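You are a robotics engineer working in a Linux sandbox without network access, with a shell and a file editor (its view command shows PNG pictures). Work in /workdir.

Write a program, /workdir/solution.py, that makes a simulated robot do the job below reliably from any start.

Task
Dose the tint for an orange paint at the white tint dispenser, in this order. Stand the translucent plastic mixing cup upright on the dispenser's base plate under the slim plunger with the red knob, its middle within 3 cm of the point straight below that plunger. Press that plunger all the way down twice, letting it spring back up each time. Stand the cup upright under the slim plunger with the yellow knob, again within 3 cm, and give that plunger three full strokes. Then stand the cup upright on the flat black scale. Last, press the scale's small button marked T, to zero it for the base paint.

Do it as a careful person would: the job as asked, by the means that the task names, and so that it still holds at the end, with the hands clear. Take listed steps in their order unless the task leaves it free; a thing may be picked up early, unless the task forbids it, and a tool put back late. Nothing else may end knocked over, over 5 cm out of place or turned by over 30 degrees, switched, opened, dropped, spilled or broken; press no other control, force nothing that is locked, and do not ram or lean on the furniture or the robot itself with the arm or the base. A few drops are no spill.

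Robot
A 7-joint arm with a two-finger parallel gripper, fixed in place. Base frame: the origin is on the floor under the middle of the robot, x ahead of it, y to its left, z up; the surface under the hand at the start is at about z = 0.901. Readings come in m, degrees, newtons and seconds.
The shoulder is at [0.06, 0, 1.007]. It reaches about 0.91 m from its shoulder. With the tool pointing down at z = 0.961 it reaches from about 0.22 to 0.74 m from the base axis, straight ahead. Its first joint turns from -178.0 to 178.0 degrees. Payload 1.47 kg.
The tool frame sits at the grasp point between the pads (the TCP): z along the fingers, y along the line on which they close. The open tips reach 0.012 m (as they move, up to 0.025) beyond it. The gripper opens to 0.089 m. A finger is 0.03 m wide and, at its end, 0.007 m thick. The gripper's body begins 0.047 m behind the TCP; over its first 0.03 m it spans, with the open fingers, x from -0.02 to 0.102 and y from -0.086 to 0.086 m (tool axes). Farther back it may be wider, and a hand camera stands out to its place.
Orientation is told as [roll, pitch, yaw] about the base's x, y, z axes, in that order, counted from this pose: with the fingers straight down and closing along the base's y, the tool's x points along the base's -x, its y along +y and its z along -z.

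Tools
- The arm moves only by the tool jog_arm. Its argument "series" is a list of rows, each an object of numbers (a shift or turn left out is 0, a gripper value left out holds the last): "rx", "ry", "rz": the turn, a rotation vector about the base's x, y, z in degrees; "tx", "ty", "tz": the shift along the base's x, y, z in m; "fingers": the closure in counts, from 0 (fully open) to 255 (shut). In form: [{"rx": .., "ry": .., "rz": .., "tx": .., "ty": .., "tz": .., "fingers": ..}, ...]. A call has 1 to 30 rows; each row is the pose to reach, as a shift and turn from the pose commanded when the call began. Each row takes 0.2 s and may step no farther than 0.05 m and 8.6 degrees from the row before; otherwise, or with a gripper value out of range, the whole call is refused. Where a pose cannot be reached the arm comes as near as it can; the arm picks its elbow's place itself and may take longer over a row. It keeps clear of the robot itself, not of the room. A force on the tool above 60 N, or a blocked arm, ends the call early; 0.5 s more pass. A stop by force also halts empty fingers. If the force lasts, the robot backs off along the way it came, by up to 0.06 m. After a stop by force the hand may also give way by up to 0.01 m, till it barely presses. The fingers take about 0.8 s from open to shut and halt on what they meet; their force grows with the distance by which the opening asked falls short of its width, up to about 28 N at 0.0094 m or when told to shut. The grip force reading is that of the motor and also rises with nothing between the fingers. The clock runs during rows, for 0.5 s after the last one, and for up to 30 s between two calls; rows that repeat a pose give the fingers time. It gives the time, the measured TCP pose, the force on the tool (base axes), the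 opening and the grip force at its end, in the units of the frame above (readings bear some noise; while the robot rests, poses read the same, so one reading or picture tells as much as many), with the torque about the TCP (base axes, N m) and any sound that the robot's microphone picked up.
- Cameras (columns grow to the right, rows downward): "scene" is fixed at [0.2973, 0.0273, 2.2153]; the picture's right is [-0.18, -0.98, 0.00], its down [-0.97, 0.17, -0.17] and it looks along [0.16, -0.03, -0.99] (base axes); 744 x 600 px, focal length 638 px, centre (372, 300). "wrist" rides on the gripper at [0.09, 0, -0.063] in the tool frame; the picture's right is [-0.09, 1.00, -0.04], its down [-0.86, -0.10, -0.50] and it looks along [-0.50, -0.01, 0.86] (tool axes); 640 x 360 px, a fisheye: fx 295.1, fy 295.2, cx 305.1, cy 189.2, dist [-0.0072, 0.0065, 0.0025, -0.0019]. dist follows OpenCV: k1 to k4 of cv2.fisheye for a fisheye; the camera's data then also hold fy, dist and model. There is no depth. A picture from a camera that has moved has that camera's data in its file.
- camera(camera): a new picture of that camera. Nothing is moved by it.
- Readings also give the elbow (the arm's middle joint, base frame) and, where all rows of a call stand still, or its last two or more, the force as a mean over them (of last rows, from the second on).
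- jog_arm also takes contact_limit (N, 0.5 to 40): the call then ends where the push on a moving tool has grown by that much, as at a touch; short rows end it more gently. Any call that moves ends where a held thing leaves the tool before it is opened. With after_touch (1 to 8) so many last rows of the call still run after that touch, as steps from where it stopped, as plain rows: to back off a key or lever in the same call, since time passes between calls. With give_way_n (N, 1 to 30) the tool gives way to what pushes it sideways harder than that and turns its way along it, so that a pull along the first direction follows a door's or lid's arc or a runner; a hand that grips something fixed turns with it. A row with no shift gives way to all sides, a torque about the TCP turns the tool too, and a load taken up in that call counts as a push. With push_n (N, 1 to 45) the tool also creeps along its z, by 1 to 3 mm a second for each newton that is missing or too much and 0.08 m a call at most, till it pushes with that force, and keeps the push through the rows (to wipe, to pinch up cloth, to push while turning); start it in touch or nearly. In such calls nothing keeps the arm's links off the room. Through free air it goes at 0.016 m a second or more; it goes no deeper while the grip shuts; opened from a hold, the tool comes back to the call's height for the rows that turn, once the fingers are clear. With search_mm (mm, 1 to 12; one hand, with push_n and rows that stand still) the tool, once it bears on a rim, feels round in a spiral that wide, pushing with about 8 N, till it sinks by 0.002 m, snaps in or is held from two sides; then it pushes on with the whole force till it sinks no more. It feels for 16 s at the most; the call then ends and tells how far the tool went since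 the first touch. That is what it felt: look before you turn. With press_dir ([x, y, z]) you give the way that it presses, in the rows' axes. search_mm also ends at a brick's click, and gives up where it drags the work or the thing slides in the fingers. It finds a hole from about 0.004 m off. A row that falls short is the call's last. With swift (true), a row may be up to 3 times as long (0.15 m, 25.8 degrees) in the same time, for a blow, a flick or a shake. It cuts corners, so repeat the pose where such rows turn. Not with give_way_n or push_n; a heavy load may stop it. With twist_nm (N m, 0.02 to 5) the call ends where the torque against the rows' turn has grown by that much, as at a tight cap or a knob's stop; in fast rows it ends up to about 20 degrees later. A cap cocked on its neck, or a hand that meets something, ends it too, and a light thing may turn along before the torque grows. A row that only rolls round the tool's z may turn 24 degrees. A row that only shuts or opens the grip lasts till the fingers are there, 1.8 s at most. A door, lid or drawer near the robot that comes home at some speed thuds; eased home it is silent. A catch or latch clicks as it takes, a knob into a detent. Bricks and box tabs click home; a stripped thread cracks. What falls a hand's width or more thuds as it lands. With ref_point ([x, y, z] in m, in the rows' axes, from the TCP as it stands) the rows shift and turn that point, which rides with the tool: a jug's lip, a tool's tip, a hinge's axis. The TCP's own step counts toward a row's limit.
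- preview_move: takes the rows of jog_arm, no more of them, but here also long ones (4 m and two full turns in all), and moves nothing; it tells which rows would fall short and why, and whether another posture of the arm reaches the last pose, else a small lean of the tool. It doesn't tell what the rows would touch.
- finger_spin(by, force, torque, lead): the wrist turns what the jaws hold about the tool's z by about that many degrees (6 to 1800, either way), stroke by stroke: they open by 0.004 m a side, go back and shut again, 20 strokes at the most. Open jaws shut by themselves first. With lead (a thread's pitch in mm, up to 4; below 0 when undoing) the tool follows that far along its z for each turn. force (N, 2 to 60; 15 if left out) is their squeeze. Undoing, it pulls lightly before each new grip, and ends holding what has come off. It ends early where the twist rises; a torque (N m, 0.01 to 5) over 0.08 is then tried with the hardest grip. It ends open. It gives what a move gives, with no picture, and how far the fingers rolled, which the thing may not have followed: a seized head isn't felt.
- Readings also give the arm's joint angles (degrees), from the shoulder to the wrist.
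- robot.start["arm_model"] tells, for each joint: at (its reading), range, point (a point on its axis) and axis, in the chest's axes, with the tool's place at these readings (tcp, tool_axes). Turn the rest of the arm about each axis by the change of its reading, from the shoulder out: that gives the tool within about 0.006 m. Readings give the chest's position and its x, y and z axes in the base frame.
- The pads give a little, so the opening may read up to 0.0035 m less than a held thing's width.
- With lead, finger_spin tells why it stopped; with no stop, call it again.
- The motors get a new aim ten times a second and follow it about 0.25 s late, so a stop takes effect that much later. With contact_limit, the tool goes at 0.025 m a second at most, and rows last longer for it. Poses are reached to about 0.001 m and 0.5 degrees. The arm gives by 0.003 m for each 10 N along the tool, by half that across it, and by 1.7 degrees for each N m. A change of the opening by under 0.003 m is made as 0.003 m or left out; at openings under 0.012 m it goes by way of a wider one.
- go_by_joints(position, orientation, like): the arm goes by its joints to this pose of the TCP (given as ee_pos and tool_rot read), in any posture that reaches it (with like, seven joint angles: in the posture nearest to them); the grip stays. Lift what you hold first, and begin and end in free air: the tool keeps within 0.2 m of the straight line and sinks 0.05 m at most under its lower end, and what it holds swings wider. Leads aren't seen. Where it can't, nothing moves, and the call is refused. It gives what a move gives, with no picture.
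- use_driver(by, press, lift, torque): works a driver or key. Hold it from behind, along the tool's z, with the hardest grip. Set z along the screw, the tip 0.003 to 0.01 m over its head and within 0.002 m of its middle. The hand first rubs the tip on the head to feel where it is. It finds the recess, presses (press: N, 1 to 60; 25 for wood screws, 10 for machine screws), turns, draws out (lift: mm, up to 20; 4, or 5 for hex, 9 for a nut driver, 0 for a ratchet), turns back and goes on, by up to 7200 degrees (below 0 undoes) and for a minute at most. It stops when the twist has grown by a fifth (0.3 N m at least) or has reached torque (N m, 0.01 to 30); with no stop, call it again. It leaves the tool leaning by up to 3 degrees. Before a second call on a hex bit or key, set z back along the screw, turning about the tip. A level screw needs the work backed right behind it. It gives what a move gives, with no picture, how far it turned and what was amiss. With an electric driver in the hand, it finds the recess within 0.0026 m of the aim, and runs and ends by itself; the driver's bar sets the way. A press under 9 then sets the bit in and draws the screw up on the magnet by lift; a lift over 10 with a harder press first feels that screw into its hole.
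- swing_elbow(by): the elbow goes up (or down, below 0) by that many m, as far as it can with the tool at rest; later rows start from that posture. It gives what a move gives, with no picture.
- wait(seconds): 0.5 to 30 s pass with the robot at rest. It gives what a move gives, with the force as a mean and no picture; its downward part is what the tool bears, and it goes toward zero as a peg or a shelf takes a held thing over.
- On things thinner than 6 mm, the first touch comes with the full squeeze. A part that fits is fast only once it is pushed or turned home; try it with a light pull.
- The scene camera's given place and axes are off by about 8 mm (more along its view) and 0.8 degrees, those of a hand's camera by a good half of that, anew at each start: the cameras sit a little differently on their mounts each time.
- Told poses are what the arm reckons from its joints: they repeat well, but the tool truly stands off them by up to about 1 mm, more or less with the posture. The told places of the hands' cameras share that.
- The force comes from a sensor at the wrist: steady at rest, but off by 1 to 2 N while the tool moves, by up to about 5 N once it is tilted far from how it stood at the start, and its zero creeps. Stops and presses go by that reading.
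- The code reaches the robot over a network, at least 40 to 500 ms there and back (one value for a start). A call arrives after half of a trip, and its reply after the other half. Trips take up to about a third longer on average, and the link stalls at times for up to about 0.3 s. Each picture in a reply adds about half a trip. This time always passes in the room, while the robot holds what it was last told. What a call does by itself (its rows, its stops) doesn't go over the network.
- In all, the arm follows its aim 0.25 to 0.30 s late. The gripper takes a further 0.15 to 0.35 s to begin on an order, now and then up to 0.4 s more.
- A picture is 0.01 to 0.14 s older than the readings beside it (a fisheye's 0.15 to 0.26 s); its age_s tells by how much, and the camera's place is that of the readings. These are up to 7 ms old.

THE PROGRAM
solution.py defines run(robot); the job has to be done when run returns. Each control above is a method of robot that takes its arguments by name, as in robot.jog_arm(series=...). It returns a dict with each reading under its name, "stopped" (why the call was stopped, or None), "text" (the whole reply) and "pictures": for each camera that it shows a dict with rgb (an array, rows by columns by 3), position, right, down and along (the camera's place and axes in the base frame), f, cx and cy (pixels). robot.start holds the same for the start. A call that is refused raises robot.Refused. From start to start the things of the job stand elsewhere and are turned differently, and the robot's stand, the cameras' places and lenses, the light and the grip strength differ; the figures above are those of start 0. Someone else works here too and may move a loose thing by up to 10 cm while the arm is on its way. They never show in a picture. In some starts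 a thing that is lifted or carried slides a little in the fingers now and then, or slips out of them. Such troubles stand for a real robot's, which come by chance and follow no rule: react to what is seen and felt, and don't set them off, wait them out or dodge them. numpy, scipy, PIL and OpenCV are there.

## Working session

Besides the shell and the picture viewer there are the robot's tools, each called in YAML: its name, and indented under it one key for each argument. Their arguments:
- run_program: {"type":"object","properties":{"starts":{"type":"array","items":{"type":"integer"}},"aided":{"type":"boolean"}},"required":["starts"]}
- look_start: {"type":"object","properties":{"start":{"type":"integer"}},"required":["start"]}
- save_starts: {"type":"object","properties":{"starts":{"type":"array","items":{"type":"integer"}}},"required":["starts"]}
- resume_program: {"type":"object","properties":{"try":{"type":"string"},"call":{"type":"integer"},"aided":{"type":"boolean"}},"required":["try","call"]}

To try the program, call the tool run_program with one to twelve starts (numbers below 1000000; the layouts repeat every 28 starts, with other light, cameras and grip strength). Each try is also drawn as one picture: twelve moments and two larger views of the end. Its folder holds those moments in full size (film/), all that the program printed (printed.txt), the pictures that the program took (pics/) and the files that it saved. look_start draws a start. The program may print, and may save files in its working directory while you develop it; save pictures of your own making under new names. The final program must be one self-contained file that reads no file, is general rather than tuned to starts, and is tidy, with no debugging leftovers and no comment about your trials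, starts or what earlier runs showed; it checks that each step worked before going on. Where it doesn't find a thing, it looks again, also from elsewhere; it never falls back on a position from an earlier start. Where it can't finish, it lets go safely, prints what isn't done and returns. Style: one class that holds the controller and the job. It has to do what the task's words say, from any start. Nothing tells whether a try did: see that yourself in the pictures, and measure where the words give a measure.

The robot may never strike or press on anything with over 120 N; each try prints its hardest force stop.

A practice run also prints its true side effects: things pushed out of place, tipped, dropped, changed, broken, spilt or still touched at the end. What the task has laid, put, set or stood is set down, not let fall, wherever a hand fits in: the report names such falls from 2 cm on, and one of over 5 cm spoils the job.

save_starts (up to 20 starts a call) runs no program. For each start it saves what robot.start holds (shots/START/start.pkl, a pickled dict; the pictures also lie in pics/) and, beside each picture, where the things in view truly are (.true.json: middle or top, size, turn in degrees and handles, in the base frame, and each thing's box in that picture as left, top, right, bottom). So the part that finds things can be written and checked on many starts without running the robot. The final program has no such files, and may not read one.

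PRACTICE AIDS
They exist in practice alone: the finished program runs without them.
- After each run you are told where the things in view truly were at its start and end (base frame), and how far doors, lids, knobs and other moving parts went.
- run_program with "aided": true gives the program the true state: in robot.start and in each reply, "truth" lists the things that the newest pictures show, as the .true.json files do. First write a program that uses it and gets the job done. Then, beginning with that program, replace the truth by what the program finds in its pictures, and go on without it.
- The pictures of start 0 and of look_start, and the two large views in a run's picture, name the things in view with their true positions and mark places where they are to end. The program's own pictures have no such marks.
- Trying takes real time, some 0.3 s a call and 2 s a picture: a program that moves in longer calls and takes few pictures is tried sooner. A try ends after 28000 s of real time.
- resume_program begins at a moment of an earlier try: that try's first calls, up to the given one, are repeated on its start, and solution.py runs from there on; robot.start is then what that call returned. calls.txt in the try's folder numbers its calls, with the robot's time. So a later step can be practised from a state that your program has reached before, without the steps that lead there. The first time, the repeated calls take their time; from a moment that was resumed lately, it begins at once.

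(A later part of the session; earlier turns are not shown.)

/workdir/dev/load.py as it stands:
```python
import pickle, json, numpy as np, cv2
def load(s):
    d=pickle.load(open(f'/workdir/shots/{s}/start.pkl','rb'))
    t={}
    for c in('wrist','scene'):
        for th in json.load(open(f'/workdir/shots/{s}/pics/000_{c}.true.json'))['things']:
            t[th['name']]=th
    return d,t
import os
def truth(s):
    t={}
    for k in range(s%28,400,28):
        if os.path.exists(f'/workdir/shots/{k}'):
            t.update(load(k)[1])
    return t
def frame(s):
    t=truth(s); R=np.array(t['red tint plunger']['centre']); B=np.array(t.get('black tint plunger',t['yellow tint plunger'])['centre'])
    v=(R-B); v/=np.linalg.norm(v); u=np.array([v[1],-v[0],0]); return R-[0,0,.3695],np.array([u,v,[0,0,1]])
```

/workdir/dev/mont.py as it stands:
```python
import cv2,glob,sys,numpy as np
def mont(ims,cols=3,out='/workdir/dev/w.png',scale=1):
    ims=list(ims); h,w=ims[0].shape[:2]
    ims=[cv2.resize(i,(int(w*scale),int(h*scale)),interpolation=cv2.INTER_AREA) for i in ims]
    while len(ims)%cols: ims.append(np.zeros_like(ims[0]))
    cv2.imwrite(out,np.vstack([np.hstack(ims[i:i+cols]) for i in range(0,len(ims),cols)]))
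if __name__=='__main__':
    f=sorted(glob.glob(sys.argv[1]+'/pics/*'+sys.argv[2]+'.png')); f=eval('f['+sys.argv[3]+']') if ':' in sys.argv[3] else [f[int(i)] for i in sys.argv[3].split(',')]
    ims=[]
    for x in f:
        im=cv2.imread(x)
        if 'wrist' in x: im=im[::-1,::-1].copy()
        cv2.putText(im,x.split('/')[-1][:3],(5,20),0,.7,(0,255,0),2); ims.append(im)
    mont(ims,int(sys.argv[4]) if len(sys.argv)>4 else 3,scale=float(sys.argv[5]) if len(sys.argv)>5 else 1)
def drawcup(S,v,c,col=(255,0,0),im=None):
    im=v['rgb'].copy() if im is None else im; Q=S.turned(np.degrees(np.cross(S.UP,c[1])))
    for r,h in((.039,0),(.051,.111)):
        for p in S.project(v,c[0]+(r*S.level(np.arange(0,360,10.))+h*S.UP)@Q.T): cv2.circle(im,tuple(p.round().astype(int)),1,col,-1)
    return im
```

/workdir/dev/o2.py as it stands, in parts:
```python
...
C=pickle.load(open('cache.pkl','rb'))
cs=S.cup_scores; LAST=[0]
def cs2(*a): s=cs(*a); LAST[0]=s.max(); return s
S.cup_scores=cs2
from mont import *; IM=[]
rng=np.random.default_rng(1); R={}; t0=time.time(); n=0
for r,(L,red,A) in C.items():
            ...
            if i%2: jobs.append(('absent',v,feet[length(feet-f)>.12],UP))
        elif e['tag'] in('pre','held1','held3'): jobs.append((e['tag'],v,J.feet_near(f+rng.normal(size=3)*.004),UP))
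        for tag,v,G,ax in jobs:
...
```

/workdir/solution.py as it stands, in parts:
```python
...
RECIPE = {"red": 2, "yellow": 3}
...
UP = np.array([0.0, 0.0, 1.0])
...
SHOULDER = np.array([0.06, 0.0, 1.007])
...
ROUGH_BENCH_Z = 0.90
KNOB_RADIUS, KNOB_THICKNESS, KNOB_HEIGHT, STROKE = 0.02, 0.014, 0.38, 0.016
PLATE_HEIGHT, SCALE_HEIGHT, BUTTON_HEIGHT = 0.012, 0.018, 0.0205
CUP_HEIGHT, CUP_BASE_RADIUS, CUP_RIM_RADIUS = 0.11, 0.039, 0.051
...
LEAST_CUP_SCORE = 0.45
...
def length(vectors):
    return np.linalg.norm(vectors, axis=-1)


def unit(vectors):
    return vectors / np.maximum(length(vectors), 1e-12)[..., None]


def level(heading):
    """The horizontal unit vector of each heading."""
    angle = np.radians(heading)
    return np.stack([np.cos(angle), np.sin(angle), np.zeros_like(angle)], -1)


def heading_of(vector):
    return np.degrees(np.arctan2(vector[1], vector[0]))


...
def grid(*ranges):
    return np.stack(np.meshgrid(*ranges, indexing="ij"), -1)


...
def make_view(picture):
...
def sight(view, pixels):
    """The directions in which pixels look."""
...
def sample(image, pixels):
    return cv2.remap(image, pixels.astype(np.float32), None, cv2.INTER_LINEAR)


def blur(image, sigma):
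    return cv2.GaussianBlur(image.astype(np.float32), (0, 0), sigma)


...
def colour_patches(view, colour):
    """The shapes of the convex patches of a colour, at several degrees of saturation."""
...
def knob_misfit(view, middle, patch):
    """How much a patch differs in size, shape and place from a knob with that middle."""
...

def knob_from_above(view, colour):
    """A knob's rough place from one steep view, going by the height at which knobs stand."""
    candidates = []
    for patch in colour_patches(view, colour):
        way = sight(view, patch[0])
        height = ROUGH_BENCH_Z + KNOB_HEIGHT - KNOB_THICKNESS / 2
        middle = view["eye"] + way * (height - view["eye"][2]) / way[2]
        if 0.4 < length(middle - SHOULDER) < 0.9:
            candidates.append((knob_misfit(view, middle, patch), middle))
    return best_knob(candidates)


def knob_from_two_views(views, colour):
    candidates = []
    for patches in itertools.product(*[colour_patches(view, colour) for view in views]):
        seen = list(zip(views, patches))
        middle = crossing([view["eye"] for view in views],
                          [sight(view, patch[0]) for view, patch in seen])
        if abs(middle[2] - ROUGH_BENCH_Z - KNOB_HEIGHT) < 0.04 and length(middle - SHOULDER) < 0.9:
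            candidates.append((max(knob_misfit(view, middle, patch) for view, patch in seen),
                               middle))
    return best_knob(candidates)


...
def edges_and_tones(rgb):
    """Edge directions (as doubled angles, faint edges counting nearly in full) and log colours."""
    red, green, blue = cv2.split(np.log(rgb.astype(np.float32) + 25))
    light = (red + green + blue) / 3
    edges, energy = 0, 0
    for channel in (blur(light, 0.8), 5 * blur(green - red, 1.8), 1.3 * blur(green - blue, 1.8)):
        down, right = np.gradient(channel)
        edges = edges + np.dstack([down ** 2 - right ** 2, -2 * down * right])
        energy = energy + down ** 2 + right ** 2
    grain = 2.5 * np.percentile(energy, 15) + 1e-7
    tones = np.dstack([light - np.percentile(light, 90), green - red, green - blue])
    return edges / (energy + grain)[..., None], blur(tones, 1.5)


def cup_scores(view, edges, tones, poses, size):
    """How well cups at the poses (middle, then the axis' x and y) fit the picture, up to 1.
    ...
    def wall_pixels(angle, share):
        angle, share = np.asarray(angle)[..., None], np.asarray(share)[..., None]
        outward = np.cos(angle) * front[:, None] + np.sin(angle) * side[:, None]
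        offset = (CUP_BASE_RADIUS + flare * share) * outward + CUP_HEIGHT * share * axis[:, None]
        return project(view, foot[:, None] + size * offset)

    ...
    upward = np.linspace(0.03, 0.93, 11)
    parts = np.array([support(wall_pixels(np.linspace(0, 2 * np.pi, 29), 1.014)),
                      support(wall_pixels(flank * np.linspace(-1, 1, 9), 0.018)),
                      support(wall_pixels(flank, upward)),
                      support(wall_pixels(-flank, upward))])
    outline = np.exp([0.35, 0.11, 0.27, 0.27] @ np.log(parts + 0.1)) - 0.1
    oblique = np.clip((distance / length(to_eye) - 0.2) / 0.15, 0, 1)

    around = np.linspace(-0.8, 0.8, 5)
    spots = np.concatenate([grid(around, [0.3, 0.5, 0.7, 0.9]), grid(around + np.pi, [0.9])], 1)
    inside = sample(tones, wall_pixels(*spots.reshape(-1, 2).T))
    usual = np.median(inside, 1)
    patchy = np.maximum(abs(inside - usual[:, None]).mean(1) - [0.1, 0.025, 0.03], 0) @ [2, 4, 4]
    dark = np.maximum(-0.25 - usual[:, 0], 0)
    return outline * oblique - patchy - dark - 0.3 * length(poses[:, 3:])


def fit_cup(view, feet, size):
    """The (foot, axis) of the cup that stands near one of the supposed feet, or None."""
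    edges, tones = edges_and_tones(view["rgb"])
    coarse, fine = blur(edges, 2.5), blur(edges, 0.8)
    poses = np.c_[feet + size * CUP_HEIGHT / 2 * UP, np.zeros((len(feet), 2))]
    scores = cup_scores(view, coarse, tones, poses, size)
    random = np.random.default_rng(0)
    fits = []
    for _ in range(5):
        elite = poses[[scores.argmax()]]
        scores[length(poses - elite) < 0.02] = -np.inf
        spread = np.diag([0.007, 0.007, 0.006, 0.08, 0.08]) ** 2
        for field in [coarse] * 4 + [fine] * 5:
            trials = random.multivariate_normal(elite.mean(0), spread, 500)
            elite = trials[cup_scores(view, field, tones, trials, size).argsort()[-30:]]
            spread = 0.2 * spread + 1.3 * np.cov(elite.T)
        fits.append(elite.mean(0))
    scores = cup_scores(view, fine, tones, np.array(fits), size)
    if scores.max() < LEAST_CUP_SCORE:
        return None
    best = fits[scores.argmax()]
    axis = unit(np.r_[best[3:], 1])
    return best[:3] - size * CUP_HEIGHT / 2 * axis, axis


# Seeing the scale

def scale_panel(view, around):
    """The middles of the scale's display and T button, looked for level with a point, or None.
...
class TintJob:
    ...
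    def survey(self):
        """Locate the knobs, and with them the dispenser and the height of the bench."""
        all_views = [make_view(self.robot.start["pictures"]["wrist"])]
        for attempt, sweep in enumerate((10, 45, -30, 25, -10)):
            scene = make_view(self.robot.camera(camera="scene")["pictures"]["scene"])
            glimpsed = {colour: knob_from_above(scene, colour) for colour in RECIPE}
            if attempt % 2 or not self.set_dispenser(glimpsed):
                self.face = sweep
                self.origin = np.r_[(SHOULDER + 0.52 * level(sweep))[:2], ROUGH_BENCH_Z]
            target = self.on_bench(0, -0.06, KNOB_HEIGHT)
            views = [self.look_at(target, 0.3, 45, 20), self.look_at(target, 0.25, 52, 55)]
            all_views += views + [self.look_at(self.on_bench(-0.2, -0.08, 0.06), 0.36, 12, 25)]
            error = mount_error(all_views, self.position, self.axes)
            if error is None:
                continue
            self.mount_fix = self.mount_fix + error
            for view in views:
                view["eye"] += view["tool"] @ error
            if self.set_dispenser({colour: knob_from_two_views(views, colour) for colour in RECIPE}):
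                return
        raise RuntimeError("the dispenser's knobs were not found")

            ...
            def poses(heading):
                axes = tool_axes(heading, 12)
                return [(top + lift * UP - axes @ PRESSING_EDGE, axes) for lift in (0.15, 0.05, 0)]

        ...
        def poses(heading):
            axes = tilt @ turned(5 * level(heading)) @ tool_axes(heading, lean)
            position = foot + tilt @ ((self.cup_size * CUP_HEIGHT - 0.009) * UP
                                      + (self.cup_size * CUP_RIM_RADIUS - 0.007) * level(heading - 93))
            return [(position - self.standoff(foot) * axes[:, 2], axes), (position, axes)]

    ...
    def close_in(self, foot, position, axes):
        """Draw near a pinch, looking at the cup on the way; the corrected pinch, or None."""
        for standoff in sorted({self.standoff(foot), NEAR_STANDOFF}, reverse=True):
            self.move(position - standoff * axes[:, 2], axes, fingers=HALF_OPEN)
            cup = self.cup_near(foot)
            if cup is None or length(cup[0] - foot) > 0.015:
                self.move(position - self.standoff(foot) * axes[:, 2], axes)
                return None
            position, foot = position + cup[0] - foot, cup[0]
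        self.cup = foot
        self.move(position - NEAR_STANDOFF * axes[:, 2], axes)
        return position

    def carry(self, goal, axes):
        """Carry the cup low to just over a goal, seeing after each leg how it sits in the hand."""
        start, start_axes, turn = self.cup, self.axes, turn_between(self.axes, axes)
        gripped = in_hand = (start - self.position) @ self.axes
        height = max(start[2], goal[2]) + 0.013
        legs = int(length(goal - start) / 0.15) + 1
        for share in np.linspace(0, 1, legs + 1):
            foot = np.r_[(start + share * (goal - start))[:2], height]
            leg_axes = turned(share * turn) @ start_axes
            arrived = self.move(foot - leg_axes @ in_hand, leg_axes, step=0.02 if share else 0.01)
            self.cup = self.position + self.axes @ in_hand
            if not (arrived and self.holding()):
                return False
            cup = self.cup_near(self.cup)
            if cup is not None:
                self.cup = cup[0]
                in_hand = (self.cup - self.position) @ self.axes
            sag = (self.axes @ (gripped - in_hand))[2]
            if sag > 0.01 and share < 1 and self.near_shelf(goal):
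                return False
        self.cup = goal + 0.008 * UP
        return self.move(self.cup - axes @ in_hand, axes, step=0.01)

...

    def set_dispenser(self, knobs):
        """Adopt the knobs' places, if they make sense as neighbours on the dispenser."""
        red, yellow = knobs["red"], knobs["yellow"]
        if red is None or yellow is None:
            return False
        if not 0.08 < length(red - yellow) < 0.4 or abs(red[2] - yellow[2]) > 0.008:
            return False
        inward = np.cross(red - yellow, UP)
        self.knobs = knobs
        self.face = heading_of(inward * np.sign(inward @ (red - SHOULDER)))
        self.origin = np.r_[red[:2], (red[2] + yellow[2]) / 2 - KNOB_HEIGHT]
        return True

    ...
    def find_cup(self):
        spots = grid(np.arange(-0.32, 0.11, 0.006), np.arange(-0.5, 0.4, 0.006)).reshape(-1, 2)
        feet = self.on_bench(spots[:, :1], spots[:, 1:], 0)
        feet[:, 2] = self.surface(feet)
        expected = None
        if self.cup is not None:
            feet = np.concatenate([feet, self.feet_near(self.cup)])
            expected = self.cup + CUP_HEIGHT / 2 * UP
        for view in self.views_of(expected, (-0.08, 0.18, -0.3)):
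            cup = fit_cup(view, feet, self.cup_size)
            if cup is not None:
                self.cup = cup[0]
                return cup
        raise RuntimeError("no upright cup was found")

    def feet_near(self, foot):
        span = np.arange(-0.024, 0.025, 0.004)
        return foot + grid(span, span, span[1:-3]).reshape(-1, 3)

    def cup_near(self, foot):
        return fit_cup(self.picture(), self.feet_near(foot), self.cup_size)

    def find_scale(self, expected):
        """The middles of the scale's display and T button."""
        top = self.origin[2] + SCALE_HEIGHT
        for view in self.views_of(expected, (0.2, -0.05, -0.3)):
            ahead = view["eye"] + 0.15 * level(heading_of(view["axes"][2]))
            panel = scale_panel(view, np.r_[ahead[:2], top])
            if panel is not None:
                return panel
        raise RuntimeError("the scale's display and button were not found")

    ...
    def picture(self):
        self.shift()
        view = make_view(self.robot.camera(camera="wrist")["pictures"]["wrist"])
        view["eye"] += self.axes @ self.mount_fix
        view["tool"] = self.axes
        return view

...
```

View /workdir/dev/w.png

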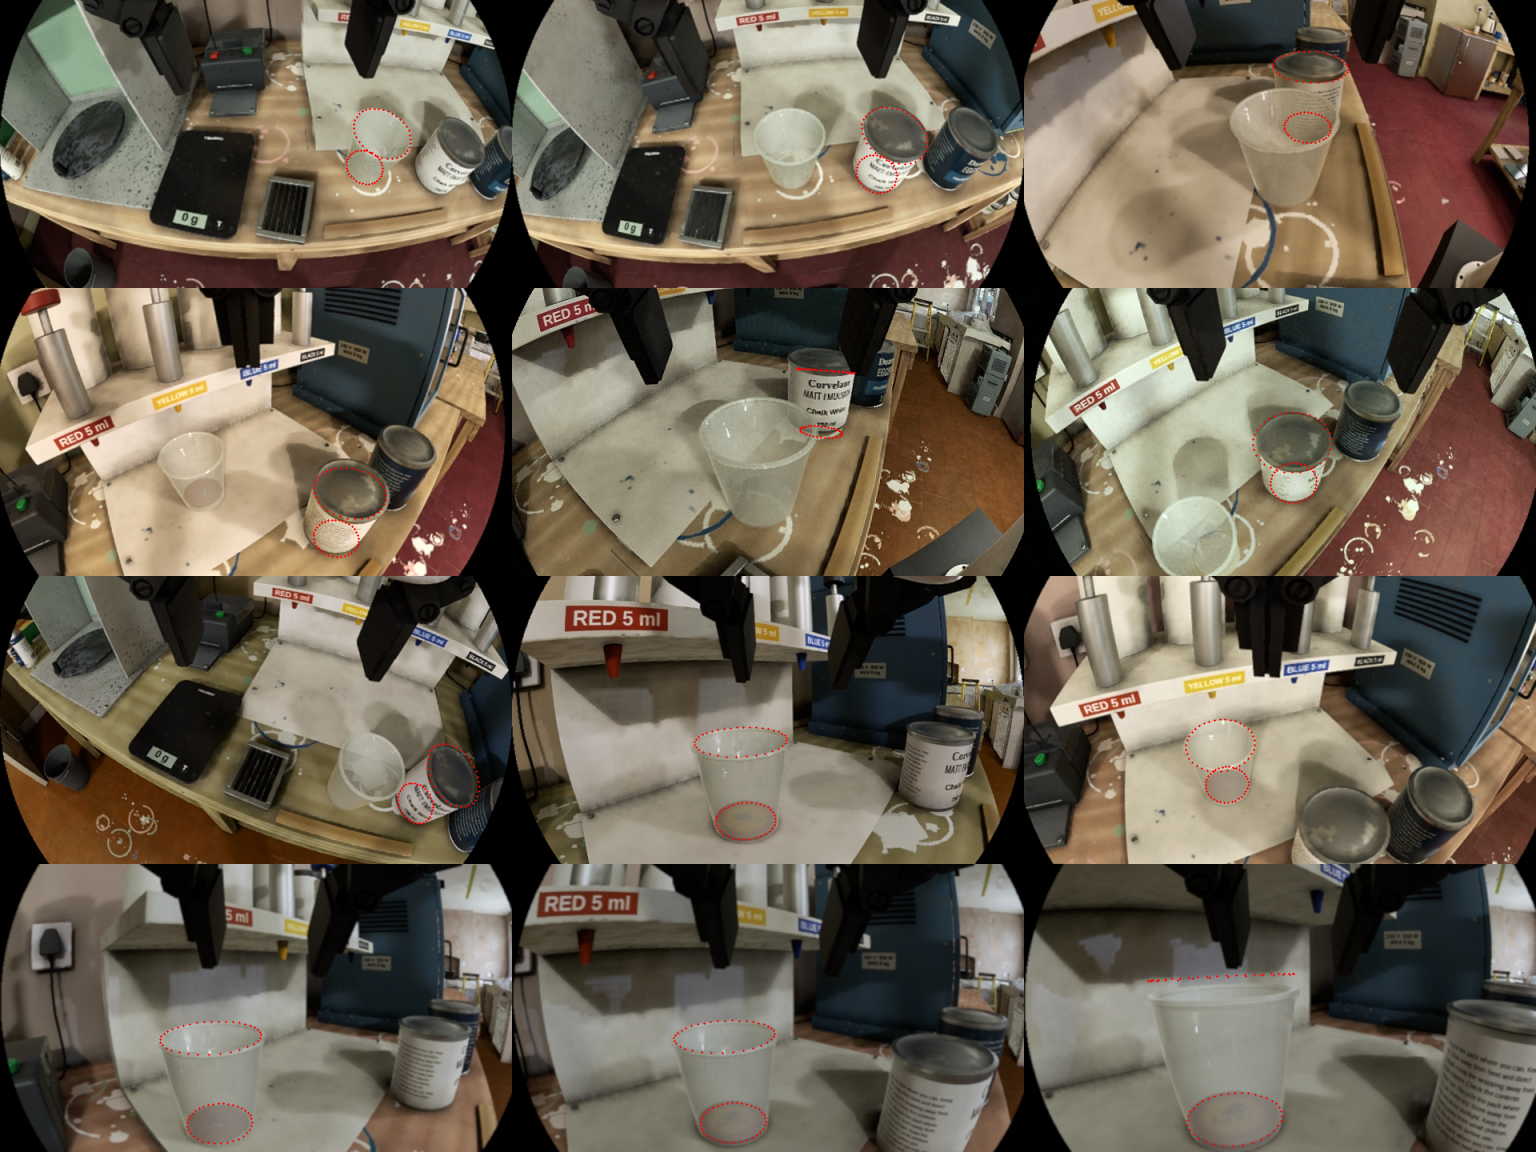

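```bash
cd /workdir && cat > dev/ed.py <<'E'
def edit(*pairs,path='/workdir/solution.py'):
    s=open(path).read()
    for a,b in zip(pairs[::2],pairs[1::2]):
        if isinstance(a,tuple):
            assert s.count(a[0])==1,(s.count(a[0]),a[0]); i=s.index(a[0]); j=s.index(a[1],i+1); s=s[:i]+b+s[j:]
        else:
            assert s.count(a)==1,(s.count(a),a); s=s.replace(a,b)
    open(path,'w').write(s)
E
cd dev; python3 - <<'E'
from ed import edit
edit(("    around = np.linspace(-0.8, 0.8, 5)","# Seeing the scale"),'''    around = np.linspace(-0.8, 0.8, 7)
    spots = np.concatenate([grid(around, np.linspace(0.3, 0.9, 6)),
                            grid(around + np.pi, [0.7, 0.85])], 1)
    inside = sample(tones, wall_pixels(*spots.reshape(-1, 2).T))
    patchy = abs(inside - np.median(inside, 1, keepdims=True)).mean(1) - [0.1, 0.025, 0.03]
    dark = -0.42 - np.percentile(inside[..., 0], 5, axis=1)
    return (outline * oblique - np.maximum(patchy, 0) @ [2, 4, 4] - np.maximum(dark, 0)
            - 0.3 * length(poses[:, 3:]))


def fit_cup(view, feet, size):
    """The (foot, axis) of the cup that stands near one of the supposed feet, or None."""
    edges, tones = edges_and_tones(view["rgb"])
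    coarse, fine = blur(edges, 2.5), blur(edges, 0.8)
    random = np.random.default_rng(0)

    def refine(seed):
        def rate(field, trials):
            off_height = np.maximum(abs(trials[:, 2] - seed[2]) - 0.003, 0)
            return cup_scores(view, field, tones, trials, size) - 15 * off_height

        pose, spread = seed, np.diag([0.007, 0.007, 0.004, 0.08, 0.08]) ** 2
        for field in [coarse] * 4 + [fine] * 5:
            trials = random.multivariate_normal(pose, spread, 500)
            elite = trials[rate(field, trials).argsort()[-30:]]
            pose, spread = elite.mean(0), 0.2 * spread + 1.3 * np.cov(elite.T)
        return rate(fine, pose[None])[0], pose

    seeds = np.c_[feet + size * CUP_HEIGHT / 2 * UP, np.zeros((len(feet), 2))]
    scores = cup_scores(view, coarse, tones, seeds, size)
    fits = []
    for _ in range(5):
        fits.append(refine(seeds[scores.argmax()]))
        scores[length(seeds - seeds[scores.argmax()]) < 0.012] = -np.inf
    score, pose = max(fits, key=lambda fit: fit[0])
    if score < LEAST_CUP_SCORE:
        return None
    axis = unit(np.r_[pose[3:], 1])
    return pose[:3] - size * CUP_HEIGHT / 2 * axis, axis


''',
'''    tones = np.dstack([light - np.percentile(light, 90), green - red, green - blue])
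    return edges / (energy + grain)[..., None], blur(tones, 1.5)''','''    return edges / (energy + grain)[..., None], np.dstack(tones)''',
'''    edges, energy = 0, 0
    for channel in (blur(light, 0.8), 5 * blur(green - red, 1.8), 1.3 * blur(green - blue, 1.8)):
        down, right = np.gradient(channel)''','''    light -= np.percentile(light, 90)
    tones = blur(light, 0.8), blur(green - red, 1.8), blur(green - blue, 1.8)
    edges, energy = 0, 0
    for tone, weight in zip(tones, (1, 5, 1.3)):
        down, right = np.gradient(weight * tone)''',
("def knob_from_above","def knob_from_two_views"),'''def knobs_from_above(view):
    """The rough tops of the red and yellow knobs, from one steep view that shows them side by side."""
    def candidates(colour):
        for patch in colour_patches(view, colour):
            way = sight(view, patch[0])
            middle = view["eye"] + way * (ROUGH_BENCH_Z + KNOB_HEIGHT - view["eye"][2]) / way[2]
            if 0.4 < length(middle - SHOULDER) < 0.9:
                yield knob_misfit(view, middle, patch), middle

    best, least_misfit = (None, None), 0.6
    for red, yellow in itertools.product(candidates("red"), candidates("yellow")):
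        misfit = red[0] + yellow[0] + 3 * abs(length(red[1] - yellow[1]) / KNOB_SPACING - 1)
        if misfit < least_misfit:
            best, least_misfit = (red[1], yellow[1]), misfit
    return best


''',
"KNOB_RADIUS, KNOB_THICKNESS, KNOB_HEIGHT, STROKE = 0.02, 0.014, 0.38, 0.016","KNOB_RADIUS, KNOB_THICKNESS, KNOB_HEIGHT, KNOB_SPACING, STROKE = 0.02, 0.014, 0.38, 0.12, 0.016",
'''            glimpsed = {colour: knob_from_above(scene, colour) for colour in RECIPE}
            if attempt % 2 or not self.set_dispenser(glimpsed):''','''            if attempt % 2 or not self.set_dispenser(*knobs_from_above(scene)):''',
"self.set_dispenser({colour: knob_from_two_views(views, colour) for colour in RECIPE})","self.set_dispenser(*[knob_from_two_views(views, colour) for colour in RECIPE])",
"def set_dispenser(self, knobs):","def set_dispenser(self, red, yellow):",
'''        red, yellow = knobs["red"], knobs["yellow"]
''','',
"        self.knobs = knobs\n",'''        self.knobs = {"red": red, "yellow": yellow}\n''',
("    def feet_near","    def find_scale"),'',
"def fit_cup(",'''def feet_near(foot, rises=(0,)):
    span = np.arange(-0.024, 0.025, 0.004)
    return foot + grid(span, span, rises).reshape(-1, 3)


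def fit_cup(''',
"self.feet_near(self.cup)","feet_near(self.cup)",
"self.cup_near(foot)","fit_cup(self.picture(), feet_near(foot), self.cup_size)",
"cup = self.cup_near(self.cup)","feet = feet_near(self.cup, np.linspace(-0.03, 0, 7))\n            cup = fit_cup(self.picture(), feet, self.cup_size)",
)
s=open('o2.py').read()
s=s.replace("J.feet_near(f+rng.normal(size=3)*.004)","feet_near(f+rng.normal(size=3)*[.004,.004,.002],(0,) if e['tag']=='pre' else np.linspace(-.03,0,7))")
s=s.replace("cs=S.cup_scores; LAST=[0]\ndef cs2(*a): s=cs(*a); LAST[0]=s.max(); return s\nS.cup_scores=cs2","LAST=[0]\nclass Th:\n    __array_ufunc__=None\n    def __gt__(s,x): LAST[0]=x; return x<.45\nS.LEAST_CUP_SCORE=Th()").replace("if i%2: ","")
open('o2.py','w').write(s)
E
python3 o2.py 2>&1 | grep -v Warn
cat > o1.py <<'E'
import sys; sys.path.insert(0,'/workdir'); sys.dont_write_bytecode=True
from solution import *; import solution as S, pickle, time
from load import load
np.set_printoptions(precision=1,suppress=True,linewidth=200)
C=pickle.load(open('cache.pkl','rb'));E=[]
for s in range(40):
    d,t=load(s); k=knobs_from_above(make_view(d['pictures']['scene']))
    E.append(999 if k[0] is None else max(length(p-t[c+' tint plunger']['handles'][0]) for p,c in zip(k,RECIPE))*1e3)
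print(np.sort(E)[-5:]); R={}
for r,(L,red,A) in C.items():
    for i,e in enumerate([e for e in L if e['tag']=='tare']):
        v=e['v']; t=np.array(L[-1]['truth']['paint scale tare button']['handles'][0]); p=scale_panel(v,np.r_[t[:2],red[2]+.018]); rt=unit(p[1]-p[0]); w=level(heading_of(t-v['eye']))
        R.setdefault(i,[]).append((p[1]-t)@np.array([rt,np.cross(UP,rt),w,np.cross(UP,w)]).T*1e3)
for i in R: print(i,np.mean(R[i],0),np.std(R[i],0))
E
python3 o1.py
```

```text
  return _nanquantile_unchecked(
013_start35 37 pre 0.74 [10.35  0.1  -2.09]
013_start59 31 tilt 0.62 [  0.23 -10.27  -1.54]
013_start85 24 pre 0.69 [ 9.91 -6.16 -2.17]
013_start85 37 pre 0.66 [ 8.71 -6.31 -2.17]
strip 30 miss 1 score [0.41 0.66 0.76 0.89] xy [3.62 6.07 8.43] z [-3.3   1.16  3.28] tilt [0.84 2.65 4.12]
absent 70 miss 70 score [0.09 0.16 0.24 0.45] xy [nan nan nan] z [nan nan nan] tilt [nan nan nan]
near 20 miss 0 score [0.69 0.7  0.76 0.85] xy [2.49 3.98 4.12] z [-0.47  0.87  2.41] tilt [0.75 2.86 3.03]
tilt 40 miss 0 score [0.52 0.58 0.67 0.79] xy [ 2.88  6.1  10.27] z [-1.54  1.48  4.73] tilt [3.21 4.73 6.08]
pre 51 miss 0 score [0.55 0.59 0.69 0.84] xy [ 3.28  7.96 11.66] z [-2.17 -0.18  2.49] tilt [0.77 2.73 6.14]
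held1 30 miss 0 score [0.53 0.58 0.65 0.78] xy [1.84 3.79 7.71] z [-3.01  0.42  2.06] tilt [0.89 1.68 4.5 ]
held3 30 miss 0 score [0.5  0.56 0.67 0.79] xy [1.71 3.5  6.85] z [-1.29  0.29  1.7 ] tilt [0.98 1.62 4.54]
cupcheck 20 miss 0 score [0.56 0.61 0.69 0.81] xy [3.55 5.93 8.3 ] z [1.35 2.41 3.23] tilt [3.36 4.36 6.04]
0.6768498289626079
[22.9 26.4 26.7 28.1 29.1]
0 [-1.6  1.9  2.6  0.3] [1.8 1.5 1.7 1.4]
1 [ 0.9  1.9  2.4 -0.5] [1.1 1.4 0.8 1. ]
2 [-1.   2.1  2.5  0.5] [1.5 1.2 1.1 1.1]
```

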